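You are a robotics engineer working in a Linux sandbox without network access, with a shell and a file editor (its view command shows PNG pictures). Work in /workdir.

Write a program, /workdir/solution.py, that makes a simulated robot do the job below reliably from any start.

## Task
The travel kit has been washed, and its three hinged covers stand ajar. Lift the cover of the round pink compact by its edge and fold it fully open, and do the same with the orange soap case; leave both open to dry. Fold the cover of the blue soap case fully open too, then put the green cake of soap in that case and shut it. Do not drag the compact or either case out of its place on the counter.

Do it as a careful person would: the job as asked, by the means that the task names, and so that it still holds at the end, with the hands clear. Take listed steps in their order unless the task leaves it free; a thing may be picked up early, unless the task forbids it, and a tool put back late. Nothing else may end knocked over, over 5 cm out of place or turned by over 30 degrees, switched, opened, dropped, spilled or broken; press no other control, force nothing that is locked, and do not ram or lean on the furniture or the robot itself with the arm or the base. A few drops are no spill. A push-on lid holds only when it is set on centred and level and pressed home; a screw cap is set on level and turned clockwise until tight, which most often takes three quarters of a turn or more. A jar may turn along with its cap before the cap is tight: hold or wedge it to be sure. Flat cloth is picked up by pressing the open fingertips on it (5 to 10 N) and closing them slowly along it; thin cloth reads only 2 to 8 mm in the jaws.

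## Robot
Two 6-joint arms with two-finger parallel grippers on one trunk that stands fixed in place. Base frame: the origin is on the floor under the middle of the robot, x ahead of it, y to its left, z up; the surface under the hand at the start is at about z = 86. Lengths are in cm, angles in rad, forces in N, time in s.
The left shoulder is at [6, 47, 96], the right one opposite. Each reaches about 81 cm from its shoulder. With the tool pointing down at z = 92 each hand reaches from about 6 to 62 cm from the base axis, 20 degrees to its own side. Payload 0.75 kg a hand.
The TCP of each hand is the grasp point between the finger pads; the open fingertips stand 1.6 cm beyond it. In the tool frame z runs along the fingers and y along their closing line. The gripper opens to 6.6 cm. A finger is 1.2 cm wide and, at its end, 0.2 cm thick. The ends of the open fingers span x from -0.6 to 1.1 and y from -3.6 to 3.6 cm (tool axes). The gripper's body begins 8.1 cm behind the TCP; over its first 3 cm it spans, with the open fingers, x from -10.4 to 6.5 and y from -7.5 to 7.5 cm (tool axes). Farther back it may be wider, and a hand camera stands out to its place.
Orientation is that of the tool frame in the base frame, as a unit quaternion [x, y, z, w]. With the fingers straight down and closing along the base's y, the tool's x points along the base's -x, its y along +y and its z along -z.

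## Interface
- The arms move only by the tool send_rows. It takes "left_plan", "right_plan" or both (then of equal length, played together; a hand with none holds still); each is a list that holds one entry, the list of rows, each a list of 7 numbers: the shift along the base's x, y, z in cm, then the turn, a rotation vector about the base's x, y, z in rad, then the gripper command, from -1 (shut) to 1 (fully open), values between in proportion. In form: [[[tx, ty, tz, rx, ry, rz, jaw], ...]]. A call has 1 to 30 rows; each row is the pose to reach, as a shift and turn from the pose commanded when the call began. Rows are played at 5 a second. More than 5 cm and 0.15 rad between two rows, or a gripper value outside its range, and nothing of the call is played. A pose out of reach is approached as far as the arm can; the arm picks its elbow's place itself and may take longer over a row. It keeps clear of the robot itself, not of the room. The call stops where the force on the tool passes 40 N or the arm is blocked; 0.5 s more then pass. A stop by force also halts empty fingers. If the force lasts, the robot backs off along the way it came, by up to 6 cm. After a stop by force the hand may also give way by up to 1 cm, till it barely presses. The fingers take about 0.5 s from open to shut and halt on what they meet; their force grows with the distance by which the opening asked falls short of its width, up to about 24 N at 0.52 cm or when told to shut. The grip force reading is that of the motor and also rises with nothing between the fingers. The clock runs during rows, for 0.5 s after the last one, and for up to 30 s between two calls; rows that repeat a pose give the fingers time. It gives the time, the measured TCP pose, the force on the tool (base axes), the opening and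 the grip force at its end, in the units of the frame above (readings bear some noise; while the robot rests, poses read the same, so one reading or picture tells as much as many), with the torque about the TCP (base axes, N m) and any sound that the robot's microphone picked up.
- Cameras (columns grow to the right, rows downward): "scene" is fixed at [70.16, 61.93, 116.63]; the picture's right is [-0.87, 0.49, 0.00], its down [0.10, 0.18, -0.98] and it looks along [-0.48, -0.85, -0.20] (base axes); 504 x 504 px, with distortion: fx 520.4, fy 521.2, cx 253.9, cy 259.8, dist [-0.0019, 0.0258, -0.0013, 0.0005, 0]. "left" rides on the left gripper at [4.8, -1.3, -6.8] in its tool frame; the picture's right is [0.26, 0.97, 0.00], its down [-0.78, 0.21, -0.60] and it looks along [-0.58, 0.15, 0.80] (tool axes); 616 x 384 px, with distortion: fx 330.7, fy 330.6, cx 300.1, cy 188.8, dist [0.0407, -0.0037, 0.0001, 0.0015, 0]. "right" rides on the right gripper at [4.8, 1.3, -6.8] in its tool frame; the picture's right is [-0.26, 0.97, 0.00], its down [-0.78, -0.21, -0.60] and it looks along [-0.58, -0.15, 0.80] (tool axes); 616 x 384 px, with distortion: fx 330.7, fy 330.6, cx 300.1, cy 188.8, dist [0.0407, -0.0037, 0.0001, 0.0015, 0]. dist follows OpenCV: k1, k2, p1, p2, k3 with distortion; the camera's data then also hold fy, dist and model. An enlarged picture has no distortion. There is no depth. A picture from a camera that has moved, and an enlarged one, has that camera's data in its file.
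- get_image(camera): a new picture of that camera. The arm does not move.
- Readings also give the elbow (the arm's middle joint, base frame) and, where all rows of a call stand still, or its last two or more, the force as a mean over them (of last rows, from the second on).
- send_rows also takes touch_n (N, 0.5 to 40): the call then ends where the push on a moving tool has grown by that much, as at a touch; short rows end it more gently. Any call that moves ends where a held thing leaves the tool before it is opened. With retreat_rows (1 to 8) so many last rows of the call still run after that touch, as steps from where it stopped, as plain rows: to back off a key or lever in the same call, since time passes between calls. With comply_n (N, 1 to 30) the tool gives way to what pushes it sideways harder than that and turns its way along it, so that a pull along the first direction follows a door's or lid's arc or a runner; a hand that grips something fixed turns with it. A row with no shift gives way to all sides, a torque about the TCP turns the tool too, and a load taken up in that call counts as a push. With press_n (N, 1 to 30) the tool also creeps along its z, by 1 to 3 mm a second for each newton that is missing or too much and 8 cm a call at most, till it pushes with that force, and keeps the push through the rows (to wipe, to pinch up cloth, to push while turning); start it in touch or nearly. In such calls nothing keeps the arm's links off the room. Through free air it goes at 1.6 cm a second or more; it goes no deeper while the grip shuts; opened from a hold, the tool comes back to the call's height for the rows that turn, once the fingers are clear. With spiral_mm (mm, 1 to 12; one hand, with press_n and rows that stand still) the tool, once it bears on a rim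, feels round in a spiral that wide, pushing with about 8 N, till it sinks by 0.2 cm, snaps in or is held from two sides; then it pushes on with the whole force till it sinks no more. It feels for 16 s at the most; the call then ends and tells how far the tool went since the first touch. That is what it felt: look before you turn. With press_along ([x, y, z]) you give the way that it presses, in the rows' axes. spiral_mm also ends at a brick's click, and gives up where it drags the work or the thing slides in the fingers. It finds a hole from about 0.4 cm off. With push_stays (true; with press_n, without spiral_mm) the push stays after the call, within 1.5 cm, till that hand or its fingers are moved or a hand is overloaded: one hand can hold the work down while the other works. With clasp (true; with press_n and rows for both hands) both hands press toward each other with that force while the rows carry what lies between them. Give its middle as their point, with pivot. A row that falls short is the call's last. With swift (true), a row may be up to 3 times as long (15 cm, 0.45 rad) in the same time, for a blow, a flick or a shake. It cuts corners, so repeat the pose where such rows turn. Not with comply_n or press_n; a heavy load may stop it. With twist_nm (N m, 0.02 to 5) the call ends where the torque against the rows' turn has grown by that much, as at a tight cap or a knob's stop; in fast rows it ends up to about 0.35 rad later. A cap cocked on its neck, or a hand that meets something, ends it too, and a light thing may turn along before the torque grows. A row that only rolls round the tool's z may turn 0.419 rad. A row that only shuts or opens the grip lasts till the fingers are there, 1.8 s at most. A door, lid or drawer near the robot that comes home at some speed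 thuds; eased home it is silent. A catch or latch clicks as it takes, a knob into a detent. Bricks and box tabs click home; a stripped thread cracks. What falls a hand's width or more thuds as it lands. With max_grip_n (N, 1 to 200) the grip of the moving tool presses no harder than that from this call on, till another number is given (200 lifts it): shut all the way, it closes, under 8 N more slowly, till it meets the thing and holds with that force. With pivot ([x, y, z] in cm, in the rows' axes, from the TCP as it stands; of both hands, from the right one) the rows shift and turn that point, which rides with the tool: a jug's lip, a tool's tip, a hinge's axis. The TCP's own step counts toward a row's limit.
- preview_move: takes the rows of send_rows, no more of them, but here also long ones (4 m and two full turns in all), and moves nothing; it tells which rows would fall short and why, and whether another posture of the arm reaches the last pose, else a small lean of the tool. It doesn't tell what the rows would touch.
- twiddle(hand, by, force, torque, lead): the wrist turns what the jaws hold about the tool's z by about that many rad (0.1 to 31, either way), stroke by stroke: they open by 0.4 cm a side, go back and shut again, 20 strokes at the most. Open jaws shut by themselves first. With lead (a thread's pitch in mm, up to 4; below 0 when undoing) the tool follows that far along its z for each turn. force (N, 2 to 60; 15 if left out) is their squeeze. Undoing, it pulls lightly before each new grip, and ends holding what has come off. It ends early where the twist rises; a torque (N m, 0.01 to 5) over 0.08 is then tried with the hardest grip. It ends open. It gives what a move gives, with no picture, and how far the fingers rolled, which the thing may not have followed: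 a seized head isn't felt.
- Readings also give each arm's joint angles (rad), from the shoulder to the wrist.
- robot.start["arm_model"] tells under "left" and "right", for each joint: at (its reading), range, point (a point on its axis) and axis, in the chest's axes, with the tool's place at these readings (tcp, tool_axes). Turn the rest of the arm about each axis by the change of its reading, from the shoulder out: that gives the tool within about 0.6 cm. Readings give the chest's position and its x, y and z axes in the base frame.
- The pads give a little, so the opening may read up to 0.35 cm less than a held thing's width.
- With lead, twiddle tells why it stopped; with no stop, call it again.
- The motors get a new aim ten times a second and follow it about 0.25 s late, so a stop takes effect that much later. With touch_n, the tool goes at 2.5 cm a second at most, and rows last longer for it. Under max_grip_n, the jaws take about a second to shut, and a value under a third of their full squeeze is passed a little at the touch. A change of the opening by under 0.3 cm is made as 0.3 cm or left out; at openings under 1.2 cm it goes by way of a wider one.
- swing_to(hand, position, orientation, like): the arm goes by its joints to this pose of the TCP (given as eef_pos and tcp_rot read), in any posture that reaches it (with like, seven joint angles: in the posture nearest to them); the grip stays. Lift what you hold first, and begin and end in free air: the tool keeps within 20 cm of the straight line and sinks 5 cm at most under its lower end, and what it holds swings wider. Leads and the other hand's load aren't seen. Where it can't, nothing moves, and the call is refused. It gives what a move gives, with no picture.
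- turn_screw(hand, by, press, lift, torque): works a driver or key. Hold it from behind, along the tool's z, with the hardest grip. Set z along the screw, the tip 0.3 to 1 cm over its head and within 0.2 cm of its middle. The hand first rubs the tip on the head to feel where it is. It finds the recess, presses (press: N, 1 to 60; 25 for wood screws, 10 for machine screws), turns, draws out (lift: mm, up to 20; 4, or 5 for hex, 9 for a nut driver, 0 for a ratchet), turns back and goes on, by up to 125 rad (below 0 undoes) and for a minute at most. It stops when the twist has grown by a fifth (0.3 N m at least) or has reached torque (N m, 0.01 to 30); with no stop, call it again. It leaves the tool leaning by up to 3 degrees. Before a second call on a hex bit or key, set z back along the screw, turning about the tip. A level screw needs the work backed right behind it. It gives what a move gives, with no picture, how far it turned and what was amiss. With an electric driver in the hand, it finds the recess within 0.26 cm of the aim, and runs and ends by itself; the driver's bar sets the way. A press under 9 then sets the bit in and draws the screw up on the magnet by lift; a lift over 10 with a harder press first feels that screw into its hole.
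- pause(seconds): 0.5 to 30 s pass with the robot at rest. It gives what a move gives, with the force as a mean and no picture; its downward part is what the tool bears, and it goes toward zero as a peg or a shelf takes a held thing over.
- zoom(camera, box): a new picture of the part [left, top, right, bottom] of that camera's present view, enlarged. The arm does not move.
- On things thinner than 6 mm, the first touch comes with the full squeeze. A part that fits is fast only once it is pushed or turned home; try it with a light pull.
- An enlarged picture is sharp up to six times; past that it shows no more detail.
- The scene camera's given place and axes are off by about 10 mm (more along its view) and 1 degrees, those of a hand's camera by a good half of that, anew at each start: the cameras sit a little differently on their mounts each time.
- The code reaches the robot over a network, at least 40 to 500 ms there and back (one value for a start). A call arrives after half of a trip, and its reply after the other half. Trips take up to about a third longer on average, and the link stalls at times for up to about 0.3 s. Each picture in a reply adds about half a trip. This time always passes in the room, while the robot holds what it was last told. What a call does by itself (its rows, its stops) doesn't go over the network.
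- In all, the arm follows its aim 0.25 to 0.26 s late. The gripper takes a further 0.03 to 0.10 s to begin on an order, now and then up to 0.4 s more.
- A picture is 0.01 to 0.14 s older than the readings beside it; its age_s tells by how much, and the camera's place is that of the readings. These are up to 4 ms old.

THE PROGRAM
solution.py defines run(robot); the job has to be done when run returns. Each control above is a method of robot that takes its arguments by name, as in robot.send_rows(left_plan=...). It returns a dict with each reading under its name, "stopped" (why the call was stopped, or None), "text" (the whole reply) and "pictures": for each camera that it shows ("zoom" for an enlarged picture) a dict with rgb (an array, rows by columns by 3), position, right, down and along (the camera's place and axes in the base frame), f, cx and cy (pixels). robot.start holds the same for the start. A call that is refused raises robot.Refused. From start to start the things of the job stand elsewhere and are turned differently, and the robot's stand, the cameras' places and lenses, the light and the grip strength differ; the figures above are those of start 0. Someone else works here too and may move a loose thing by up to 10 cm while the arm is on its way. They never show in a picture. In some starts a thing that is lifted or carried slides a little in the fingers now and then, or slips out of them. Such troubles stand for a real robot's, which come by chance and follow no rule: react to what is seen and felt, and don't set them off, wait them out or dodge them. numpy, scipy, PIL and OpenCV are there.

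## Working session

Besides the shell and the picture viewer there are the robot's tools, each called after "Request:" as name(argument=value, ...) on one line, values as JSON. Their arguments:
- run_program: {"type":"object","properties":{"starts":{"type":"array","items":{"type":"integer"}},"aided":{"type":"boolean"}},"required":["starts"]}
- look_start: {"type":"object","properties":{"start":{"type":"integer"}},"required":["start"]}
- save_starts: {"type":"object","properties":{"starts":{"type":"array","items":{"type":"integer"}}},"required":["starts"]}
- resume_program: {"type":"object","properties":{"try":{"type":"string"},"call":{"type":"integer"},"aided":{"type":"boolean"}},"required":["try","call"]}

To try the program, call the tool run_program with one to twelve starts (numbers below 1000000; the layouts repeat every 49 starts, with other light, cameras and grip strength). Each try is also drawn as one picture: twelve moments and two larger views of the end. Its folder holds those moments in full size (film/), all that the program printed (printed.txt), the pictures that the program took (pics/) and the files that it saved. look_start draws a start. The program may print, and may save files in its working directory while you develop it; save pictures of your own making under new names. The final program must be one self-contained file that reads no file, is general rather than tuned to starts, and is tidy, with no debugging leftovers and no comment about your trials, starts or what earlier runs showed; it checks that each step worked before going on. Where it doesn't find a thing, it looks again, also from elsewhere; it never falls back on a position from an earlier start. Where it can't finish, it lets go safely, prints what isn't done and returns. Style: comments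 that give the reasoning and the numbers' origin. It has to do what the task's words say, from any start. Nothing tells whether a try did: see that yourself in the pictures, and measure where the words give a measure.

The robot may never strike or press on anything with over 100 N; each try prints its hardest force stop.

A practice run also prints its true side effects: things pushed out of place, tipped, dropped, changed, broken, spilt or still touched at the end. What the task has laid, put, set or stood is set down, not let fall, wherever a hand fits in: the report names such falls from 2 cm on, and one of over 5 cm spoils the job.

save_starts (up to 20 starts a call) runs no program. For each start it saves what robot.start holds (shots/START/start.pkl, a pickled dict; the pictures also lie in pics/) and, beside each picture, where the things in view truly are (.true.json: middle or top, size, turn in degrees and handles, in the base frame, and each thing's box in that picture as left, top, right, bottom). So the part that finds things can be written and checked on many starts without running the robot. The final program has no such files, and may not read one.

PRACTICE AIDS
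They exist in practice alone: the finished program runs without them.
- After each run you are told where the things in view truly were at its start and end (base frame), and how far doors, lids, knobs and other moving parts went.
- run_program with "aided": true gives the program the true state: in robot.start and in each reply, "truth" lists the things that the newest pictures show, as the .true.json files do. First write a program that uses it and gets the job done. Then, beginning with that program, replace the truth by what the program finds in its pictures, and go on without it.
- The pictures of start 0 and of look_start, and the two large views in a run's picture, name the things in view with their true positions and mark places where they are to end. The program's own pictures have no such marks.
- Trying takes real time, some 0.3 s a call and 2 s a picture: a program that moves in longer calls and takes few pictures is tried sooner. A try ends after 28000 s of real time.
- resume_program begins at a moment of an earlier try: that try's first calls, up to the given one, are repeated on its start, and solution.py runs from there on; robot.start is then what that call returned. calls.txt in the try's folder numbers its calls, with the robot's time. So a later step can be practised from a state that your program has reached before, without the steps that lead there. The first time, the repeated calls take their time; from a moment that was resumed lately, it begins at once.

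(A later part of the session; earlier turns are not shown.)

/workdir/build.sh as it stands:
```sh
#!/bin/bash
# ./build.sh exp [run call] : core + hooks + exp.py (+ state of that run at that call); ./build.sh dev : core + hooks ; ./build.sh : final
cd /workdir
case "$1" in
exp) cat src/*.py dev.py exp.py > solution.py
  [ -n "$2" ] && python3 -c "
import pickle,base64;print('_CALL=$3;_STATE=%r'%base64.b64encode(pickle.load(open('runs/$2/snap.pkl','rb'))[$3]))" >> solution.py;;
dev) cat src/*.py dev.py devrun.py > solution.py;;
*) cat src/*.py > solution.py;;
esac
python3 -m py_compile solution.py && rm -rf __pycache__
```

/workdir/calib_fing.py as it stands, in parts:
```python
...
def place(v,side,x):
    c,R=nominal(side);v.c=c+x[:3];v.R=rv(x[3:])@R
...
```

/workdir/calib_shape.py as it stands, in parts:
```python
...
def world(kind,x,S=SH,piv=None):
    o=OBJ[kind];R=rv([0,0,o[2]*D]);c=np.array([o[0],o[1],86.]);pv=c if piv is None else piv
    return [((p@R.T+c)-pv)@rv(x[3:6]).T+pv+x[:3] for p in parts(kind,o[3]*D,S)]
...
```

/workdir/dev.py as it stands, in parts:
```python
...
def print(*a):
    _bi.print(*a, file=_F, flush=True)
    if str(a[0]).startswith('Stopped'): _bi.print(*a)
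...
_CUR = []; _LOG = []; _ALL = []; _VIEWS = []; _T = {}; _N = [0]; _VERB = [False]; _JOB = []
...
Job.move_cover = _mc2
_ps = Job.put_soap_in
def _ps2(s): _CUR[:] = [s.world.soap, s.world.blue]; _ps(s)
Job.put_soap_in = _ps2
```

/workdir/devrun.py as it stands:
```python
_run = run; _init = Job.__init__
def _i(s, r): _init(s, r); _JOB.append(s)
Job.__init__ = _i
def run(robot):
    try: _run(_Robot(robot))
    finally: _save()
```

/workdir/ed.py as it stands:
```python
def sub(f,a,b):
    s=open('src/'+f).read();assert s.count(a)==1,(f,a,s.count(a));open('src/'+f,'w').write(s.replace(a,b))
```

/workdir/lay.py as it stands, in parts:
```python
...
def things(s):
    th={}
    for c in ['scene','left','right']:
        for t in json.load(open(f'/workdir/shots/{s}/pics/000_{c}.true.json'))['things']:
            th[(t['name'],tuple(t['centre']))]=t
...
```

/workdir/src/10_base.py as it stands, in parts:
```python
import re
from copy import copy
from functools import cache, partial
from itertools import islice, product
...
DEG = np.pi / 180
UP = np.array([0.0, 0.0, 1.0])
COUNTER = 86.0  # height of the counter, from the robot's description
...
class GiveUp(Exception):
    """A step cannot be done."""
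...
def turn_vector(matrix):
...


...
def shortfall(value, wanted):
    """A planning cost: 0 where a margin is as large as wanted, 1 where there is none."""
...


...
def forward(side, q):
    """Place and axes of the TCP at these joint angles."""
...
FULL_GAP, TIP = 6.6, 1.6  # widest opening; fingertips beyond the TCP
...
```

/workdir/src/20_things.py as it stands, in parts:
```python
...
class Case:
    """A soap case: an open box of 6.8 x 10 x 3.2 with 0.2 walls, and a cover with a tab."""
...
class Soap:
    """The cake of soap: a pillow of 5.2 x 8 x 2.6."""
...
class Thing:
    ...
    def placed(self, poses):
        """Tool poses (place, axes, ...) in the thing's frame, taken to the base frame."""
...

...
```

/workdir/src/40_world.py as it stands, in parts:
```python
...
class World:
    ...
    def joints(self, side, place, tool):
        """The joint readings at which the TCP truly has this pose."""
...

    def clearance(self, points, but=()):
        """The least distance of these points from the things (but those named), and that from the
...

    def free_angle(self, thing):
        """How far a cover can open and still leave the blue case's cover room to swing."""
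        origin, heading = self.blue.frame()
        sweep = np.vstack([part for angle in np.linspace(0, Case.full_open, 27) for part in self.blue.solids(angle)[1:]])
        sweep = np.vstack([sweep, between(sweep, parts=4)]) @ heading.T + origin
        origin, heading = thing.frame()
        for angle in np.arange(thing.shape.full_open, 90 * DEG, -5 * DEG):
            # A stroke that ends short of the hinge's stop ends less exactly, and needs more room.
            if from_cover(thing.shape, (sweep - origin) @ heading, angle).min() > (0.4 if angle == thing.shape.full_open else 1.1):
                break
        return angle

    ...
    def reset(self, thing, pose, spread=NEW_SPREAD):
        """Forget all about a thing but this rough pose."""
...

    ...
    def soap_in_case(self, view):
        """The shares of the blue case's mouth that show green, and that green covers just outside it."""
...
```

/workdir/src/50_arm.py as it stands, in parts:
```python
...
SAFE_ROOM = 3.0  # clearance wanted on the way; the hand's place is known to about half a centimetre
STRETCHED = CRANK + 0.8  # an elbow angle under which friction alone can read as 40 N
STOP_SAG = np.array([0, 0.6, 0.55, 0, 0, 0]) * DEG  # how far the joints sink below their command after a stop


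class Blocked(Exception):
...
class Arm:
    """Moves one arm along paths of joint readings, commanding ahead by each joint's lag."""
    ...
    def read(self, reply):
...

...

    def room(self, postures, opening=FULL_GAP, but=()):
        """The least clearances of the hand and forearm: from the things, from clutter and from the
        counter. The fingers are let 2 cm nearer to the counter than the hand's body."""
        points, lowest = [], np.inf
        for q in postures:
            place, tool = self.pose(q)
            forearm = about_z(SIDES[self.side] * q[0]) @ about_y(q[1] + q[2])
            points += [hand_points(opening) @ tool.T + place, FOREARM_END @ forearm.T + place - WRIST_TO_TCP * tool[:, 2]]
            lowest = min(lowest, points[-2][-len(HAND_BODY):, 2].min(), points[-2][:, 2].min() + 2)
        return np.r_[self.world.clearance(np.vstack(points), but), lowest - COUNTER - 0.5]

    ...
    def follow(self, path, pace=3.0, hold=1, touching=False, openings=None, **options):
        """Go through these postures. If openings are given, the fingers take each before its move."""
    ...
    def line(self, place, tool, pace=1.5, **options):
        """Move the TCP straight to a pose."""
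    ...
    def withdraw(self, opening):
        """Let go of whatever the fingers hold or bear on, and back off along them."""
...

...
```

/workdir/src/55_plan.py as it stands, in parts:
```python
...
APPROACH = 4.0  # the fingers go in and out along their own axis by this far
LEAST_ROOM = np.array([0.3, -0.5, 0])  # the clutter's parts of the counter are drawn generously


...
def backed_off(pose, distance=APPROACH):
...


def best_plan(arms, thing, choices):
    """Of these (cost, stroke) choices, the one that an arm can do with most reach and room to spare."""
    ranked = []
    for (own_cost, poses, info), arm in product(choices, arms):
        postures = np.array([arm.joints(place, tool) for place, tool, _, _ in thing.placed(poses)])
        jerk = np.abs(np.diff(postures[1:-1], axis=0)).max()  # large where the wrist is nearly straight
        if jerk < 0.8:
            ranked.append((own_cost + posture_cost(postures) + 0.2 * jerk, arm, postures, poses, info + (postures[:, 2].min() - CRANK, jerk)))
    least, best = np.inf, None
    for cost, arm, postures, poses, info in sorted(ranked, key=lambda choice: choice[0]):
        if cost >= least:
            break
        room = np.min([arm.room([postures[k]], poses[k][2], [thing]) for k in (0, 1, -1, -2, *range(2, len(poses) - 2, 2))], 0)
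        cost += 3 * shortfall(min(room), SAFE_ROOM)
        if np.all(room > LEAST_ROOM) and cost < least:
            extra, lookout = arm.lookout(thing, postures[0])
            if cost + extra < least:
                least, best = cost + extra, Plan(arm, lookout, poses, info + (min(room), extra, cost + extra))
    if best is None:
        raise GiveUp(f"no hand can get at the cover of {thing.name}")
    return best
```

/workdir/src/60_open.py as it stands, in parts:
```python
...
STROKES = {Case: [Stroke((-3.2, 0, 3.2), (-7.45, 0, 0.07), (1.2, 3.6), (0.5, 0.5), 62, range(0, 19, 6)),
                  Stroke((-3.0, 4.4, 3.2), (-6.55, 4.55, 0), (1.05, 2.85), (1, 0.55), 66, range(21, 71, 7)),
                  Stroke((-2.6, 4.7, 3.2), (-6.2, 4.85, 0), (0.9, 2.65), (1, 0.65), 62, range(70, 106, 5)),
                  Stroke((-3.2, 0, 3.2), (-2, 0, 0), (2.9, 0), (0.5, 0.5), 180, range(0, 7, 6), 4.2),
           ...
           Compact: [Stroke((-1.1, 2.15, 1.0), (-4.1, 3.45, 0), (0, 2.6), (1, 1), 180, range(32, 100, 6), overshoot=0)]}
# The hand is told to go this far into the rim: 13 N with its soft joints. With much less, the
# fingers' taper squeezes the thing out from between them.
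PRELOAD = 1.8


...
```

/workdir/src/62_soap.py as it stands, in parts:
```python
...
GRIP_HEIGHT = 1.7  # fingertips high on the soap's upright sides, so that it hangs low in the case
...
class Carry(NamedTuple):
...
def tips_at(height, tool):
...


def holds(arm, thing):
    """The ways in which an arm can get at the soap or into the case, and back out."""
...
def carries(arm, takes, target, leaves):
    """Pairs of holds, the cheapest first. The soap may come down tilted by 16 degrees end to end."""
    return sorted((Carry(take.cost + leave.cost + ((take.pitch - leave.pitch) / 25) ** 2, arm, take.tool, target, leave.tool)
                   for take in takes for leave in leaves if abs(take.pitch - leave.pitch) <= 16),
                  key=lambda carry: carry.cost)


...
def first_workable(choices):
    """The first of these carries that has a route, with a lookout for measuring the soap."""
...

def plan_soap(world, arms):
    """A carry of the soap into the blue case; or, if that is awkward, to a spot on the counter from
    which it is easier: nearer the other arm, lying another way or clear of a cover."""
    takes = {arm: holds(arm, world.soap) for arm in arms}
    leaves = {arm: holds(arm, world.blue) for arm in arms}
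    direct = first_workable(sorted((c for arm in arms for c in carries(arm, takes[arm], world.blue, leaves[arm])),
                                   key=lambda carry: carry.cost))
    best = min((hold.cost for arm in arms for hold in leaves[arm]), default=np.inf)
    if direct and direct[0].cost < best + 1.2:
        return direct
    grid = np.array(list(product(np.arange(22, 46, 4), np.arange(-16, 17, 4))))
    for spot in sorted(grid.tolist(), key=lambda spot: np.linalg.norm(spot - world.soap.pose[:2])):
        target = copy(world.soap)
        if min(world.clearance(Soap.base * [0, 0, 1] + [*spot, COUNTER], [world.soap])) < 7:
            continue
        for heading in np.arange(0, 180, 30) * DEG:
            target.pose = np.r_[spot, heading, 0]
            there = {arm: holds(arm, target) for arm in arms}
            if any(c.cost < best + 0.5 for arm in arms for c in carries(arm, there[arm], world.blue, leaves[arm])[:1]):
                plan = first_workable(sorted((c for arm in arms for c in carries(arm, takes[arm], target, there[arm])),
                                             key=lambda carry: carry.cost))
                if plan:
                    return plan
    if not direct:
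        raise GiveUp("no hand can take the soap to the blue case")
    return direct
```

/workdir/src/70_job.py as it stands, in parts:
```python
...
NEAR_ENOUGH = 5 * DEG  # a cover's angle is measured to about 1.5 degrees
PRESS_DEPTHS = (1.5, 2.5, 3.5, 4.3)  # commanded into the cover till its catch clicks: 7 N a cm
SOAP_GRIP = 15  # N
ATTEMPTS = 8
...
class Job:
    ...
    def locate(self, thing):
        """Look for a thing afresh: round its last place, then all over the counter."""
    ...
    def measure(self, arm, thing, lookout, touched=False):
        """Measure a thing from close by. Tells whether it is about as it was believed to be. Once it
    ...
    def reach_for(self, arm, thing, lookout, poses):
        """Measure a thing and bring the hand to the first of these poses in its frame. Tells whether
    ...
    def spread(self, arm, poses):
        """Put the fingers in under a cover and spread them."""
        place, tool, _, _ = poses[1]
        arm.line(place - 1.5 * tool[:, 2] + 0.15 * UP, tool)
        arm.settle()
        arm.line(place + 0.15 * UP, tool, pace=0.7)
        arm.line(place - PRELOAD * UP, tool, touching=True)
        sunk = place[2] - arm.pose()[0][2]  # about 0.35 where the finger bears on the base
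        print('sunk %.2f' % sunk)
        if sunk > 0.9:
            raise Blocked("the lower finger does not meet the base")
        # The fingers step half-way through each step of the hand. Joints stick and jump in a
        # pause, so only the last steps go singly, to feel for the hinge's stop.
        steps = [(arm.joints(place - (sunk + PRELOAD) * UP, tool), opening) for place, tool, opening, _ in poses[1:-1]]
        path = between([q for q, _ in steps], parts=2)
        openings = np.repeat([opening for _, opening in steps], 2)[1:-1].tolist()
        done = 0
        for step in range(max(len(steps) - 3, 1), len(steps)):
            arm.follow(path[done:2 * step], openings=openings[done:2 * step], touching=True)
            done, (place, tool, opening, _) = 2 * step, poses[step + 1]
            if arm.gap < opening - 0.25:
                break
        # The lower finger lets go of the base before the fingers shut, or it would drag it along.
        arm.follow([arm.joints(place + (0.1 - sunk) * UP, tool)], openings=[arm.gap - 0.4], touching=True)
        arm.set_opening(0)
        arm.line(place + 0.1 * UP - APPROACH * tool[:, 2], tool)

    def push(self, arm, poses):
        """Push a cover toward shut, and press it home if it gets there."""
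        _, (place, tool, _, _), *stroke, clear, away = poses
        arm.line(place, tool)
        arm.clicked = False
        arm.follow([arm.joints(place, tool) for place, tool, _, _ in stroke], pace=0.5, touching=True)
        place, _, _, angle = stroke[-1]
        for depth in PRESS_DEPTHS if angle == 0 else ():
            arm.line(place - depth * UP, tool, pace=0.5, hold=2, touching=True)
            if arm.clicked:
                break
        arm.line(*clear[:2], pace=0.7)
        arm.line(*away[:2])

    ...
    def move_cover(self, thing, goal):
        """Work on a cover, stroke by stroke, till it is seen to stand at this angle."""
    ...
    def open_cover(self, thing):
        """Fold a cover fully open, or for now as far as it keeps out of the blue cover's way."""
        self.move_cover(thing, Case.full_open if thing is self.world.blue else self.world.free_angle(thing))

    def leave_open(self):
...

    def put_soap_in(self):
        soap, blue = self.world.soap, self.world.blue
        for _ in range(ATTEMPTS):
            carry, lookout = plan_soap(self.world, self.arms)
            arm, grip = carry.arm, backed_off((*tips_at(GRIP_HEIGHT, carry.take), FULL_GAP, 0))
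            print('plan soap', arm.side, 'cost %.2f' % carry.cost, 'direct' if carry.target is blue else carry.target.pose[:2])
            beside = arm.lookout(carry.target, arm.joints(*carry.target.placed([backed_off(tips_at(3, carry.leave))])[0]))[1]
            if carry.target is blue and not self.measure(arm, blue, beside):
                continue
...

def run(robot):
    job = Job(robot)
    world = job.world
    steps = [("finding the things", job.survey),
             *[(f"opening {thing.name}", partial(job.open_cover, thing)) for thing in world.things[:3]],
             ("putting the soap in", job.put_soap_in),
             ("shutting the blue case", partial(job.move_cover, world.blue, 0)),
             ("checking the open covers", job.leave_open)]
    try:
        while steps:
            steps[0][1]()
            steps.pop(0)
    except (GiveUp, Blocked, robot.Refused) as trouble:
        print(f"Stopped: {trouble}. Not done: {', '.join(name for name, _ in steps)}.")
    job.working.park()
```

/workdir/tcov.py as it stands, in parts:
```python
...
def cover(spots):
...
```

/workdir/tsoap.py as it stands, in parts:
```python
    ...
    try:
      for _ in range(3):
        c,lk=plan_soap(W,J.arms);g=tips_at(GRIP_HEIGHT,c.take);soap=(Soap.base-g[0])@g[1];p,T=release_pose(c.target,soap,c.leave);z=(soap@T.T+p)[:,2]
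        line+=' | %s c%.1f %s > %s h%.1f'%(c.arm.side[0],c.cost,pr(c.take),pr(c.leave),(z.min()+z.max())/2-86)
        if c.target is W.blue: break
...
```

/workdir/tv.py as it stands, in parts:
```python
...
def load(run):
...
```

Request:
run_program(starts=[3], aided=true)

```text
start 3: the program ran to its end; ended at 99 s after 50 calls; force stops 0; side effects: none; picture: runs/029_start3/film.png
truly, at the start (base frame, cm): compact lid middle [46.5, -16.3, 90.0], turned to 50.0 degrees (shut 0.0, open 125.0); soap case lid middle [49.6, 3.9, 91.5], turned to 29.8 degrees (shut 0.0, open 130.0); soap case lid middle [35.7, 16.7, 91.5], turned to 29.8 degrees (shut 0.0, open 130.0); cake of soap middle [33.6, -1.1, 87.3], turned 163.0 degrees; soap case middle [50.2, 3.5, 87.6], turned 52.0 degrees; soap case middle [35.0, 16.7, 87.6], turned -90.0 degrees; folded glasses middle [51.9, -63.3, 88.1], turned -85.0 degrees; silver bangle middle [52.9, -79.3, 86.6], turned 0.0 degrees; press stud middle [51.6, 16.5, 86.7], turned -96.0 degrees; press stud middle [51.5, 19.2, 86.7], turned -100.0 degrees; press stud middle [51.8, 21.8, 86.7], turned -88.0 degrees; press stud middle [54.1, 16.6, 86.7], turned -91.0 degrees; stud tray middle [53.9, 18.0, 86.7], turned -90.0 degrees; press stud middle [54.1, 19.4, 86.7], turned -100.0 degrees; press stud middle [54.2, 21.9, 86.7], turned -99.0 degrees; tailor chalk middle [49.9, 30.9, 86.3], turned 20.0 degrees
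truly, at the end (base frame, cm): compact lid middle [46.5, -16.3, 90.0], turned to 50.0 degrees (shut 0.0, open 125.0); soap case lid middle [49.6, 3.9, 91.5], turned to 29.8 degrees (shut 0.0, open 130.0); soap case lid middle [35.7, 16.7, 91.5], turned to 29.8 degrees (shut 0.0, open 130.0); cake of soap middle [33.6, -1.1, 87.3], turned 163.0 degrees; soap case middle [50.2, 3.5, 87.6], turned 52.0 degrees; thimble middle [48.9, 45.0, 87.1], turned 0.0 degrees; thread spool middle [50.9, 39.0, 88.6], turned 0.0 degrees; leather tab middle [51.9, 55.0, 86.2], turned -86.0 degrees; tailor chalk middle [49.9, 30.9, 86.3], turned 20.0 degrees; press lever middle [67.7, 9.0, 114.3], turned to -0.0 degrees (shut 0.0, open 38.0); thread spool middle [58.9, 40.0, 88.6], turned 0.0 degrees; soap case middle [35.0, 16.7, 87.6], turned -90.0 degrees; leather tab middle [58.9, 56.0, 86.2], turned -86.0 degrees; bobbin middle [58.9, 33.0, 86.6], turned 0.0 degrees
truly, parts that move: compact lid turns from 0 (shut) to 125 (open) degrees: 50 at the start, 50 to 50 on the way, 50 at the end; soap case lid turns from 0 (shut) to 130 (open) degrees: 29.8 at the start, 29.8 to 29.8 on the way, 29.8 at the end; soap case lid turns from 0 (shut) to 130 (open) degrees: 29.8 at the start, 29.8 to 29.8 on the way, 29.8 at the end; peg jaw turns from 0 (shut) to 22 (open) degrees: -0 at the start, -0 to -0 on the way, -0 at the end; peg jaw turns from 0 (shut) to 22 (open) degrees: -0 at the start, -0 to -0 on the way, -0 at the end; peg jaw turns from 0 (shut) to 22 (open) degrees: -0 at the start, -0 to -0 on the way, -0 at the end; press lever turns from 0 (shut) to 38 (open) degrees: -0 at the start, -0 to -0 on the way, -0 at the end
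```

```bash
cd /workdir && cat > tk.py <<'E'
import pickle,sys,glob,re
exec(''.join(open(f).read() for f in sorted(glob.glob('src/*.py'))))
LOG,_=pickle.load(open(glob.glob('runs/029_*')[0]+'/log.pkl','rb'));LOG=LOG[2:];X=[];Y=[]
for e in LOG:
    p,T=forward(e[1],e[4]);J=np.array([np.r_[(p2-p)/100,turn_vector(T2@T.T)]/1e-4 for d in np.eye(6) for p2,T2 in [forward(e[1],e[4]+1e-4*d)]])
    X.append(J@np.r_[e[8],e[9]]);Y.append((e[4]-e[3])/DEG)
X=np.array(X).reshape(3,15,6)[:,1:];Y=np.array(Y).reshape(3,15,6)[:,1:];X=(X-X.mean(1,keepdims=True)).reshape(-1,6);Y=(Y-Y.mean(1,keepdims=True)).reshape(-1,6)
for j in range(6):
    c=X[:,j]@Y[:,j]/(X[:,j]@X[:,j]);print(j,'deg/Nm %.3f'%c,'rms tau %.2f'%X[:,j].std(),'res %.2f of %.2f'%((Y[:,j]-c*X[:,j]).std(),Y[:,j].std()))
E
python3 tk.py
```

```text
0 deg/Nm 0.079 rms tau 1.06 res 0.28 of 0.29
1 deg/Nm 0.318 rms tau 2.14 res 0.63 of 0.93
2 deg/Nm 0.110 rms tau 3.10 res 0.38 of 0.51
3 deg/Nm 0.130 rms tau 0.56 res 0.32 of 0.33
4 deg/Nm 0.021 rms tau 1.84 res 0.33 of 0.33
5 deg/Nm 1.783 rms tau 0.07 res 0.42 of 0.44
```

```bash
cd /workdir
python3 - <<'E'
from ed import sub
sub('50_arm.py','''how far the joints sink below their command after a stop
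''','''how far the joints sink below their command after a stop
COMPLIANCE = np.repeat([0.115, 0.27], 3) * DEG / 100  # of the joints, in rad for each N cm, from force readings
''')
sub('50_arm.py','''    def room(self, postures''','''    def leaning(self, place, tool, force):
        """The joint aims at which the hand, borne at this pose, presses down with this force."""
        q = self.joints(place, tool)
        levers = np.array([self.pose(q + nudge)[0][2] - place[2] for nudge in np.eye(6) * 1e-4]) / 1e-4
        return q - COMPLIANCE * levers * force

    def room(self, postures''')
sub('60_open.py','''# The hand is told to go this far into the rim: 13 N with its soft joints. With much less, the
# fingers' taper squeezes the thing out from between them.
PRELOAD = 1.8
''','''HOLD_DOWN = 13  # N on the base; with half of that, the fingers' taper squeezes it out from between them
''')
sub('60_open.py','range(21, 71, 7)','range(21, 74, 4)')
sub('60_open.py','range(70, 106, 5)','range(70, 106, 4)')
sub('55_plan.py','''LEAST_ROOM = np.array([0.3, -0.5, 0])  # the clutter's parts of the counter are drawn generously
''','''LEAST_ROOM = -0.45  # the hand's shape and the clutter's parts of the counter are drawn generously
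''')
sub('55_plan.py','''        cost += 3 * shortfall(min(room), SAFE_ROOM)
        if np.all(room > LEAST_ROOM) and''','''        cost += 3 * shortfall(min(room), SAFE_ROOM) + 3 * shortfall(room[0], 1)
        if min(room) > LEAST_ROOM and''')
sub('70_job.py','''        arm.line(place - PRELOAD * UP, tool, touching=True)
        sunk = place[2] - arm.pose()[0][2]  # about 0.35 where the finger bears on the base
        print('sunk %.2f' % sunk)
        if sunk > 0.9:
''','''        sunk = 0.2  # what finger and rim give under the load; the readings correct it
        for _ in range(2):
            arm.follow([arm.leaning(place - sunk * UP, tool, HOLD_DOWN)], pace=1.5, touching=True)
            sunk = place[2] - arm.pose()[0][2]
        print('sunk %.2f' % sunk)
        if sunk > 0.9:
''')
sub('70_job.py','arm.joints(place - (sunk + PRELOAD) * UP, tool), opening)','arm.leaning(place - sunk * UP, tool, HOLD_DOWN), opening)')
sub('70_job.py','''PRESS_DEPTHS = (1.5, 2.5, 3.5, 4.3)  # commanded into the cover till its catch clicks: 7 N a cm
''','''PRESS_FORCES = (9, 16, 23, 29, 35)  # N, tried in turn till the catch clicks; a catch takes up to about 25
''')
sub('70_job.py','''        for depth in PRESS_DEPTHS if angle == 0 else ():
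            arm.line(place - depth * UP, tool, pace=0.5, hold=2, touching=True)
''','''        for force in PRESS_FORCES if angle == 0 else ():
            arm.follow([arm.leaning(place - 0.2 * UP, tool, force)], pace=0.5, hold=2, touching=True)
''')
sub('10_base.py','from copy import copy\n','from contextlib import contextmanager\nfrom copy import copy\n')
sub('40_world.py','''    def free_angle(self''','''    @contextmanager
    def blue_open(self):
        """Suppose the blue case to be open, for planning ahead."""
        pose = self.blue.pose
        self.blue.pose = np.r_[pose[:3], Case.full_open]
        yield
        self.blue.pose = pose

    def free_angle(self''')
s=open('src/62_soap.py').read()
a=s.index('def plan_soap(')
s=s[:a]+'''def cheapest(choices):
    return min((choice.cost for choice in choices), default=np.inf)


def plan_soap(world, arms, into_case):
    """A carry of the soap into the blue case; or, if that is awkward or not yet wanted, to a spot on
    the counter from which it is easier: nearer the other arm, lying another way or clear of a cover."""
    def pairs(takes, target, leaves):
        return sorted((c for arm in arms for c in carries(arm, takes[arm], target, leaves[arm])), key=lambda c: c.cost)

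    takes = {arm: holds(arm, world.soap) for arm in arms}
    with world.blue_open():
        leaves = {arm: holds(arm, world.blue) for arm in arms}
    best = min(map(cheapest, leaves.values()))
    direct = first_workable(pairs(takes, world.blue, leaves)) if into_case else None
    if direct and direct[0].cost < best + 1.2:
        return direct
    spots = sorted(product(range(22, 46, 4), range(-16, 17, 4)), key=lambda spot: np.linalg.norm(spot - world.soap.pose[:2]))
    for spot, heading in product(spots, np.arange(0, 180, 30) * DEG):
        target = copy(world.soap)
        target.pose = np.r_[spot, heading, 0]
        with world.blue_open():
            if min(world.clearance(Soap.base * [0, 0, 1] + [*spot, COUNTER], [world.soap])) < 7:
                continue
            there = {arm: holds(arm, target) for arm in arms}
        if cheapest(pairs(there, world.blue, leaves)) < best + 0.5:
            plan = first_workable(pairs(takes, target, there))
            if plan:
                return plan
    if not direct:
        raise GiveUp("no hand can take the soap to the blue case")
    return direct
'''
s=s.replace('''    """Pairs of holds, the cheapest first. The soap may come down tilted by 16 degrees end to end."""
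    return sorted((Carry(take.cost + leave.cost + ((take.pitch - leave.pitch) / 25) ** 2, arm, take.tool, target, leave.tool)
                   for take in takes for leave in leaves if abs(take.pitch - leave.pitch) <= 16),
                  key=lambda carry: carry.cost)''','''    """Pairs of holds. The soap may come down tilted by 16 degrees end to end."""
    return [Carry(take.cost + leave.cost + ((take.pitch - leave.pitch) / 25) ** 2, arm, take.tool, target, leave.tool)
            for take in takes for leave in leaves if abs(take.pitch - leave.pitch) <= 16]''')
open('src/62_soap.py','w').write(s)
s=open('src/70_job.py').read()
a=s.index('    def put_soap_in(');b=s.index('def run(robot)')
s=s[:a]+'''    def move_soap(self, into_case):
        """One try at carrying the soap. Tells whether it is then seen in the case."""
        soap, blue = self.world.soap, self.world.blue
        carry, lookout = plan_soap(self.world, self.arms, into_case)
        arm, grip = carry.arm, backed_off((*tips_at(GRIP_HEIGHT, carry.take), FULL_GAP, 0))
        print('plan soap', arm.side, 'cost %.2f' % carry.cost, 'direct' if carry.target is blue else carry.target.pose[:2])
        beside = arm.lookout(carry.target, arm.joints(*carry.target.placed([backed_off(tips_at(3, carry.leave))])[0]))[1]
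        if carry.target is blue and not self.measure(arm, blue, beside):
            return False
        if not self.reach_for(arm, soap, lookout, [grip]):
            return False
        try:
            self.carry(carry)
            self.world.reset(soap, [*carry.target.pose[:3], 0])
        except Blocked as stop:
            print('carry', stop)
            self.world.reset(soap, [*arm.pose()[0][:2], *soap.pose[2:]])
            arm.withdraw(FULL_GAP)
        if carry.target is blue:
            self.measure(arm, blue, beside, touched=True)
            within, around = self.world.soap_in_case(self.view)
            print('soap in case %.2f %.3f' % (within, around))
            if within > 0.15:
                return True
        self.locate(soap)
        return False

    def clear_soap(self):
        """Where the blue cover would come to hang over the soap, move the soap away first."""
        for _ in range(ATTEMPTS):
            with self.world.blue_open():
                if min(cheapest(holds(arm, self.world.soap)) for arm in self.arms) < 2.5:
                    return
            self.move_soap(into_case=False)

    def put_soap_in(self):
        if not any(self.move_soap(into_case=True) for _ in range(ATTEMPTS)):
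            raise GiveUp("the soap does not get into the case")


'''+s[b:]
s=s.replace('''             *[(f"opening {thing.name}", partial(job.open_cover, thing)) for thing in world.things[:3]],
''','''             ("opening the compact", partial(job.open_cover, world.compact)),
             ("opening the orange case", partial(job.open_cover, world.orange)),
             ("opening the blue case", job.open_blue),
''')
s=s.replace('''        self.move_cover(thing, Case.full_open if thing is self.world.blue else self.world.free_angle(thing))
''','''        self.move_cover(thing, self.world.free_angle(thing))
''')
s=s.replace('''    def clear_soap(self):
        """Where the blue cover would come to hang over the soap, move the soap away first."""''','''    def open_blue(self):
        """Fold the blue cover open. Where it would come to hang over the soap, that is moved away first."""''').replace('''< 2.5:
                    return
            self.move_soap(into_case=False)
''','''< 2.5:
                    break
            self.move_soap(into_case=False)
        self.move_cover(self.world.blue, Case.full_open)
''')
open('src/70_job.py','w').write(s)
s=open('dev.py').read()
s=s.replace('''_ps = Job.put_soap_in
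def _ps2(s): _CUR[:] = [s.world.soap, s.world.blue]; _ps(s)
Job.put_soap_in = _ps2''','''_ps = Job.move_soap
def _ps2(s, into_case): _CUR[:] = [s.world.soap, s.world.blue]; return _ps(s, into_case)
Job.move_soap = _ps2
_lo = Job.leave_open
def _lo2(s): _CUR[:] = []; _lo(s)
Job.leave_open = _lo2''')
open('dev.py','w').write(s)
s=open('tsoap.py').read()
s=s.replace("      for _ in range(3):\n        c,lk=plan_soap(W,J.arms)","      for _ in range(3):\n        early=min(cheapest(holds(a,W.soap)) for a in J.arms)>=2.5;W.blue.pose[3]=(30 if early else 130)*DEG;line+=' EARLY'*int(early)\n        c,lk=plan_soap(W,J.arms,not early);W.blue.pose[3]=130*DEG")
open('tsoap.py','w').write(s)
E
(python3 tsoap.py $(seq 0 48) | awk 'length>48 || /FAIL/') & python3 tplan.py 20 28 33 43 48; wait; ./build.sh dev
```

```text
20 | r0 b56 | l0 b6 | l3 b0 | l1 b57 r0.2 e0.69 | l5 b54 r1.2 e0.61
28 | r0 b62 | l0 b12 | l3 b6 | l2 b94 r0.8 | r6 b103 r-0.0 e0.62
33 | r0 b56 | l0 b6 | l3 b0 | r2 b90 r-0.3 | r5 b82 r-0.3
43 | r0 b62 | l0 b6 | l3 b6 | r2 b86 r0.0 e0.58 j0.5 | l6 b124 r1.3
48 | r0 b62 | l0 b12 | l3 b6 | r2 b98 r-0.2 e0.37 j0.6 x1.0 | r6 b117 r0.4 e0.47 j0.7 x1.0
7 | r c0.0 p8 r0 > p8 r0 h1.3 via 38 -12 | l c1.2 p48 r0 > p40 r8 h3.2 1s
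17 EARLY | l c0.2 p24 r0 > p24 r0 h1.3 via 26 8 | l c0.3 p24 r0 > p16 r0 h2.7 2s
26 | r c0.0 p8 r0 > p8 r0 h1.3 via 38 -12 | l c1.3 p48 r0 > p48 r8 h3.4 1s
28 | r c2.8 p-40 r0 > p-32 r0 h1.6 via 38 0 | l c1.0 p32 r0 > p40 r8 h3.2 2s
29 | r c0.0 p8 r0 > p8 r0 h1.3 via 34 -8 | l c2.1 p24 r0 > p16 r16 h3.4 3s
48 | r c0.1 p-16 r0 > p-16 r0 h1.3 via 38 -4 | l c2.9 p24 r0 > p8 r24 h3.8 6s
```

```bash
cd /workdir && python3 - <<'E'
from ed import sub
sub('70_job.py','''        for _ in range(ATTEMPTS):
            with self.world.blue_open():
                if min(cheapest(holds(arm, self.world.soap)) for arm in self.arms) < 2.5:
                    break
''','''        def awkwardness():
            return min(cheapest(holds(arm, self.world.soap)) for arm in self.arms)

        for _ in range(ATTEMPTS):
            now = awkwardness()
            with self.world.blue_open():
                if awkwardness() <= now + 2:
                    break
''')
E
./build.sh dev
```

```text
(no output)
```

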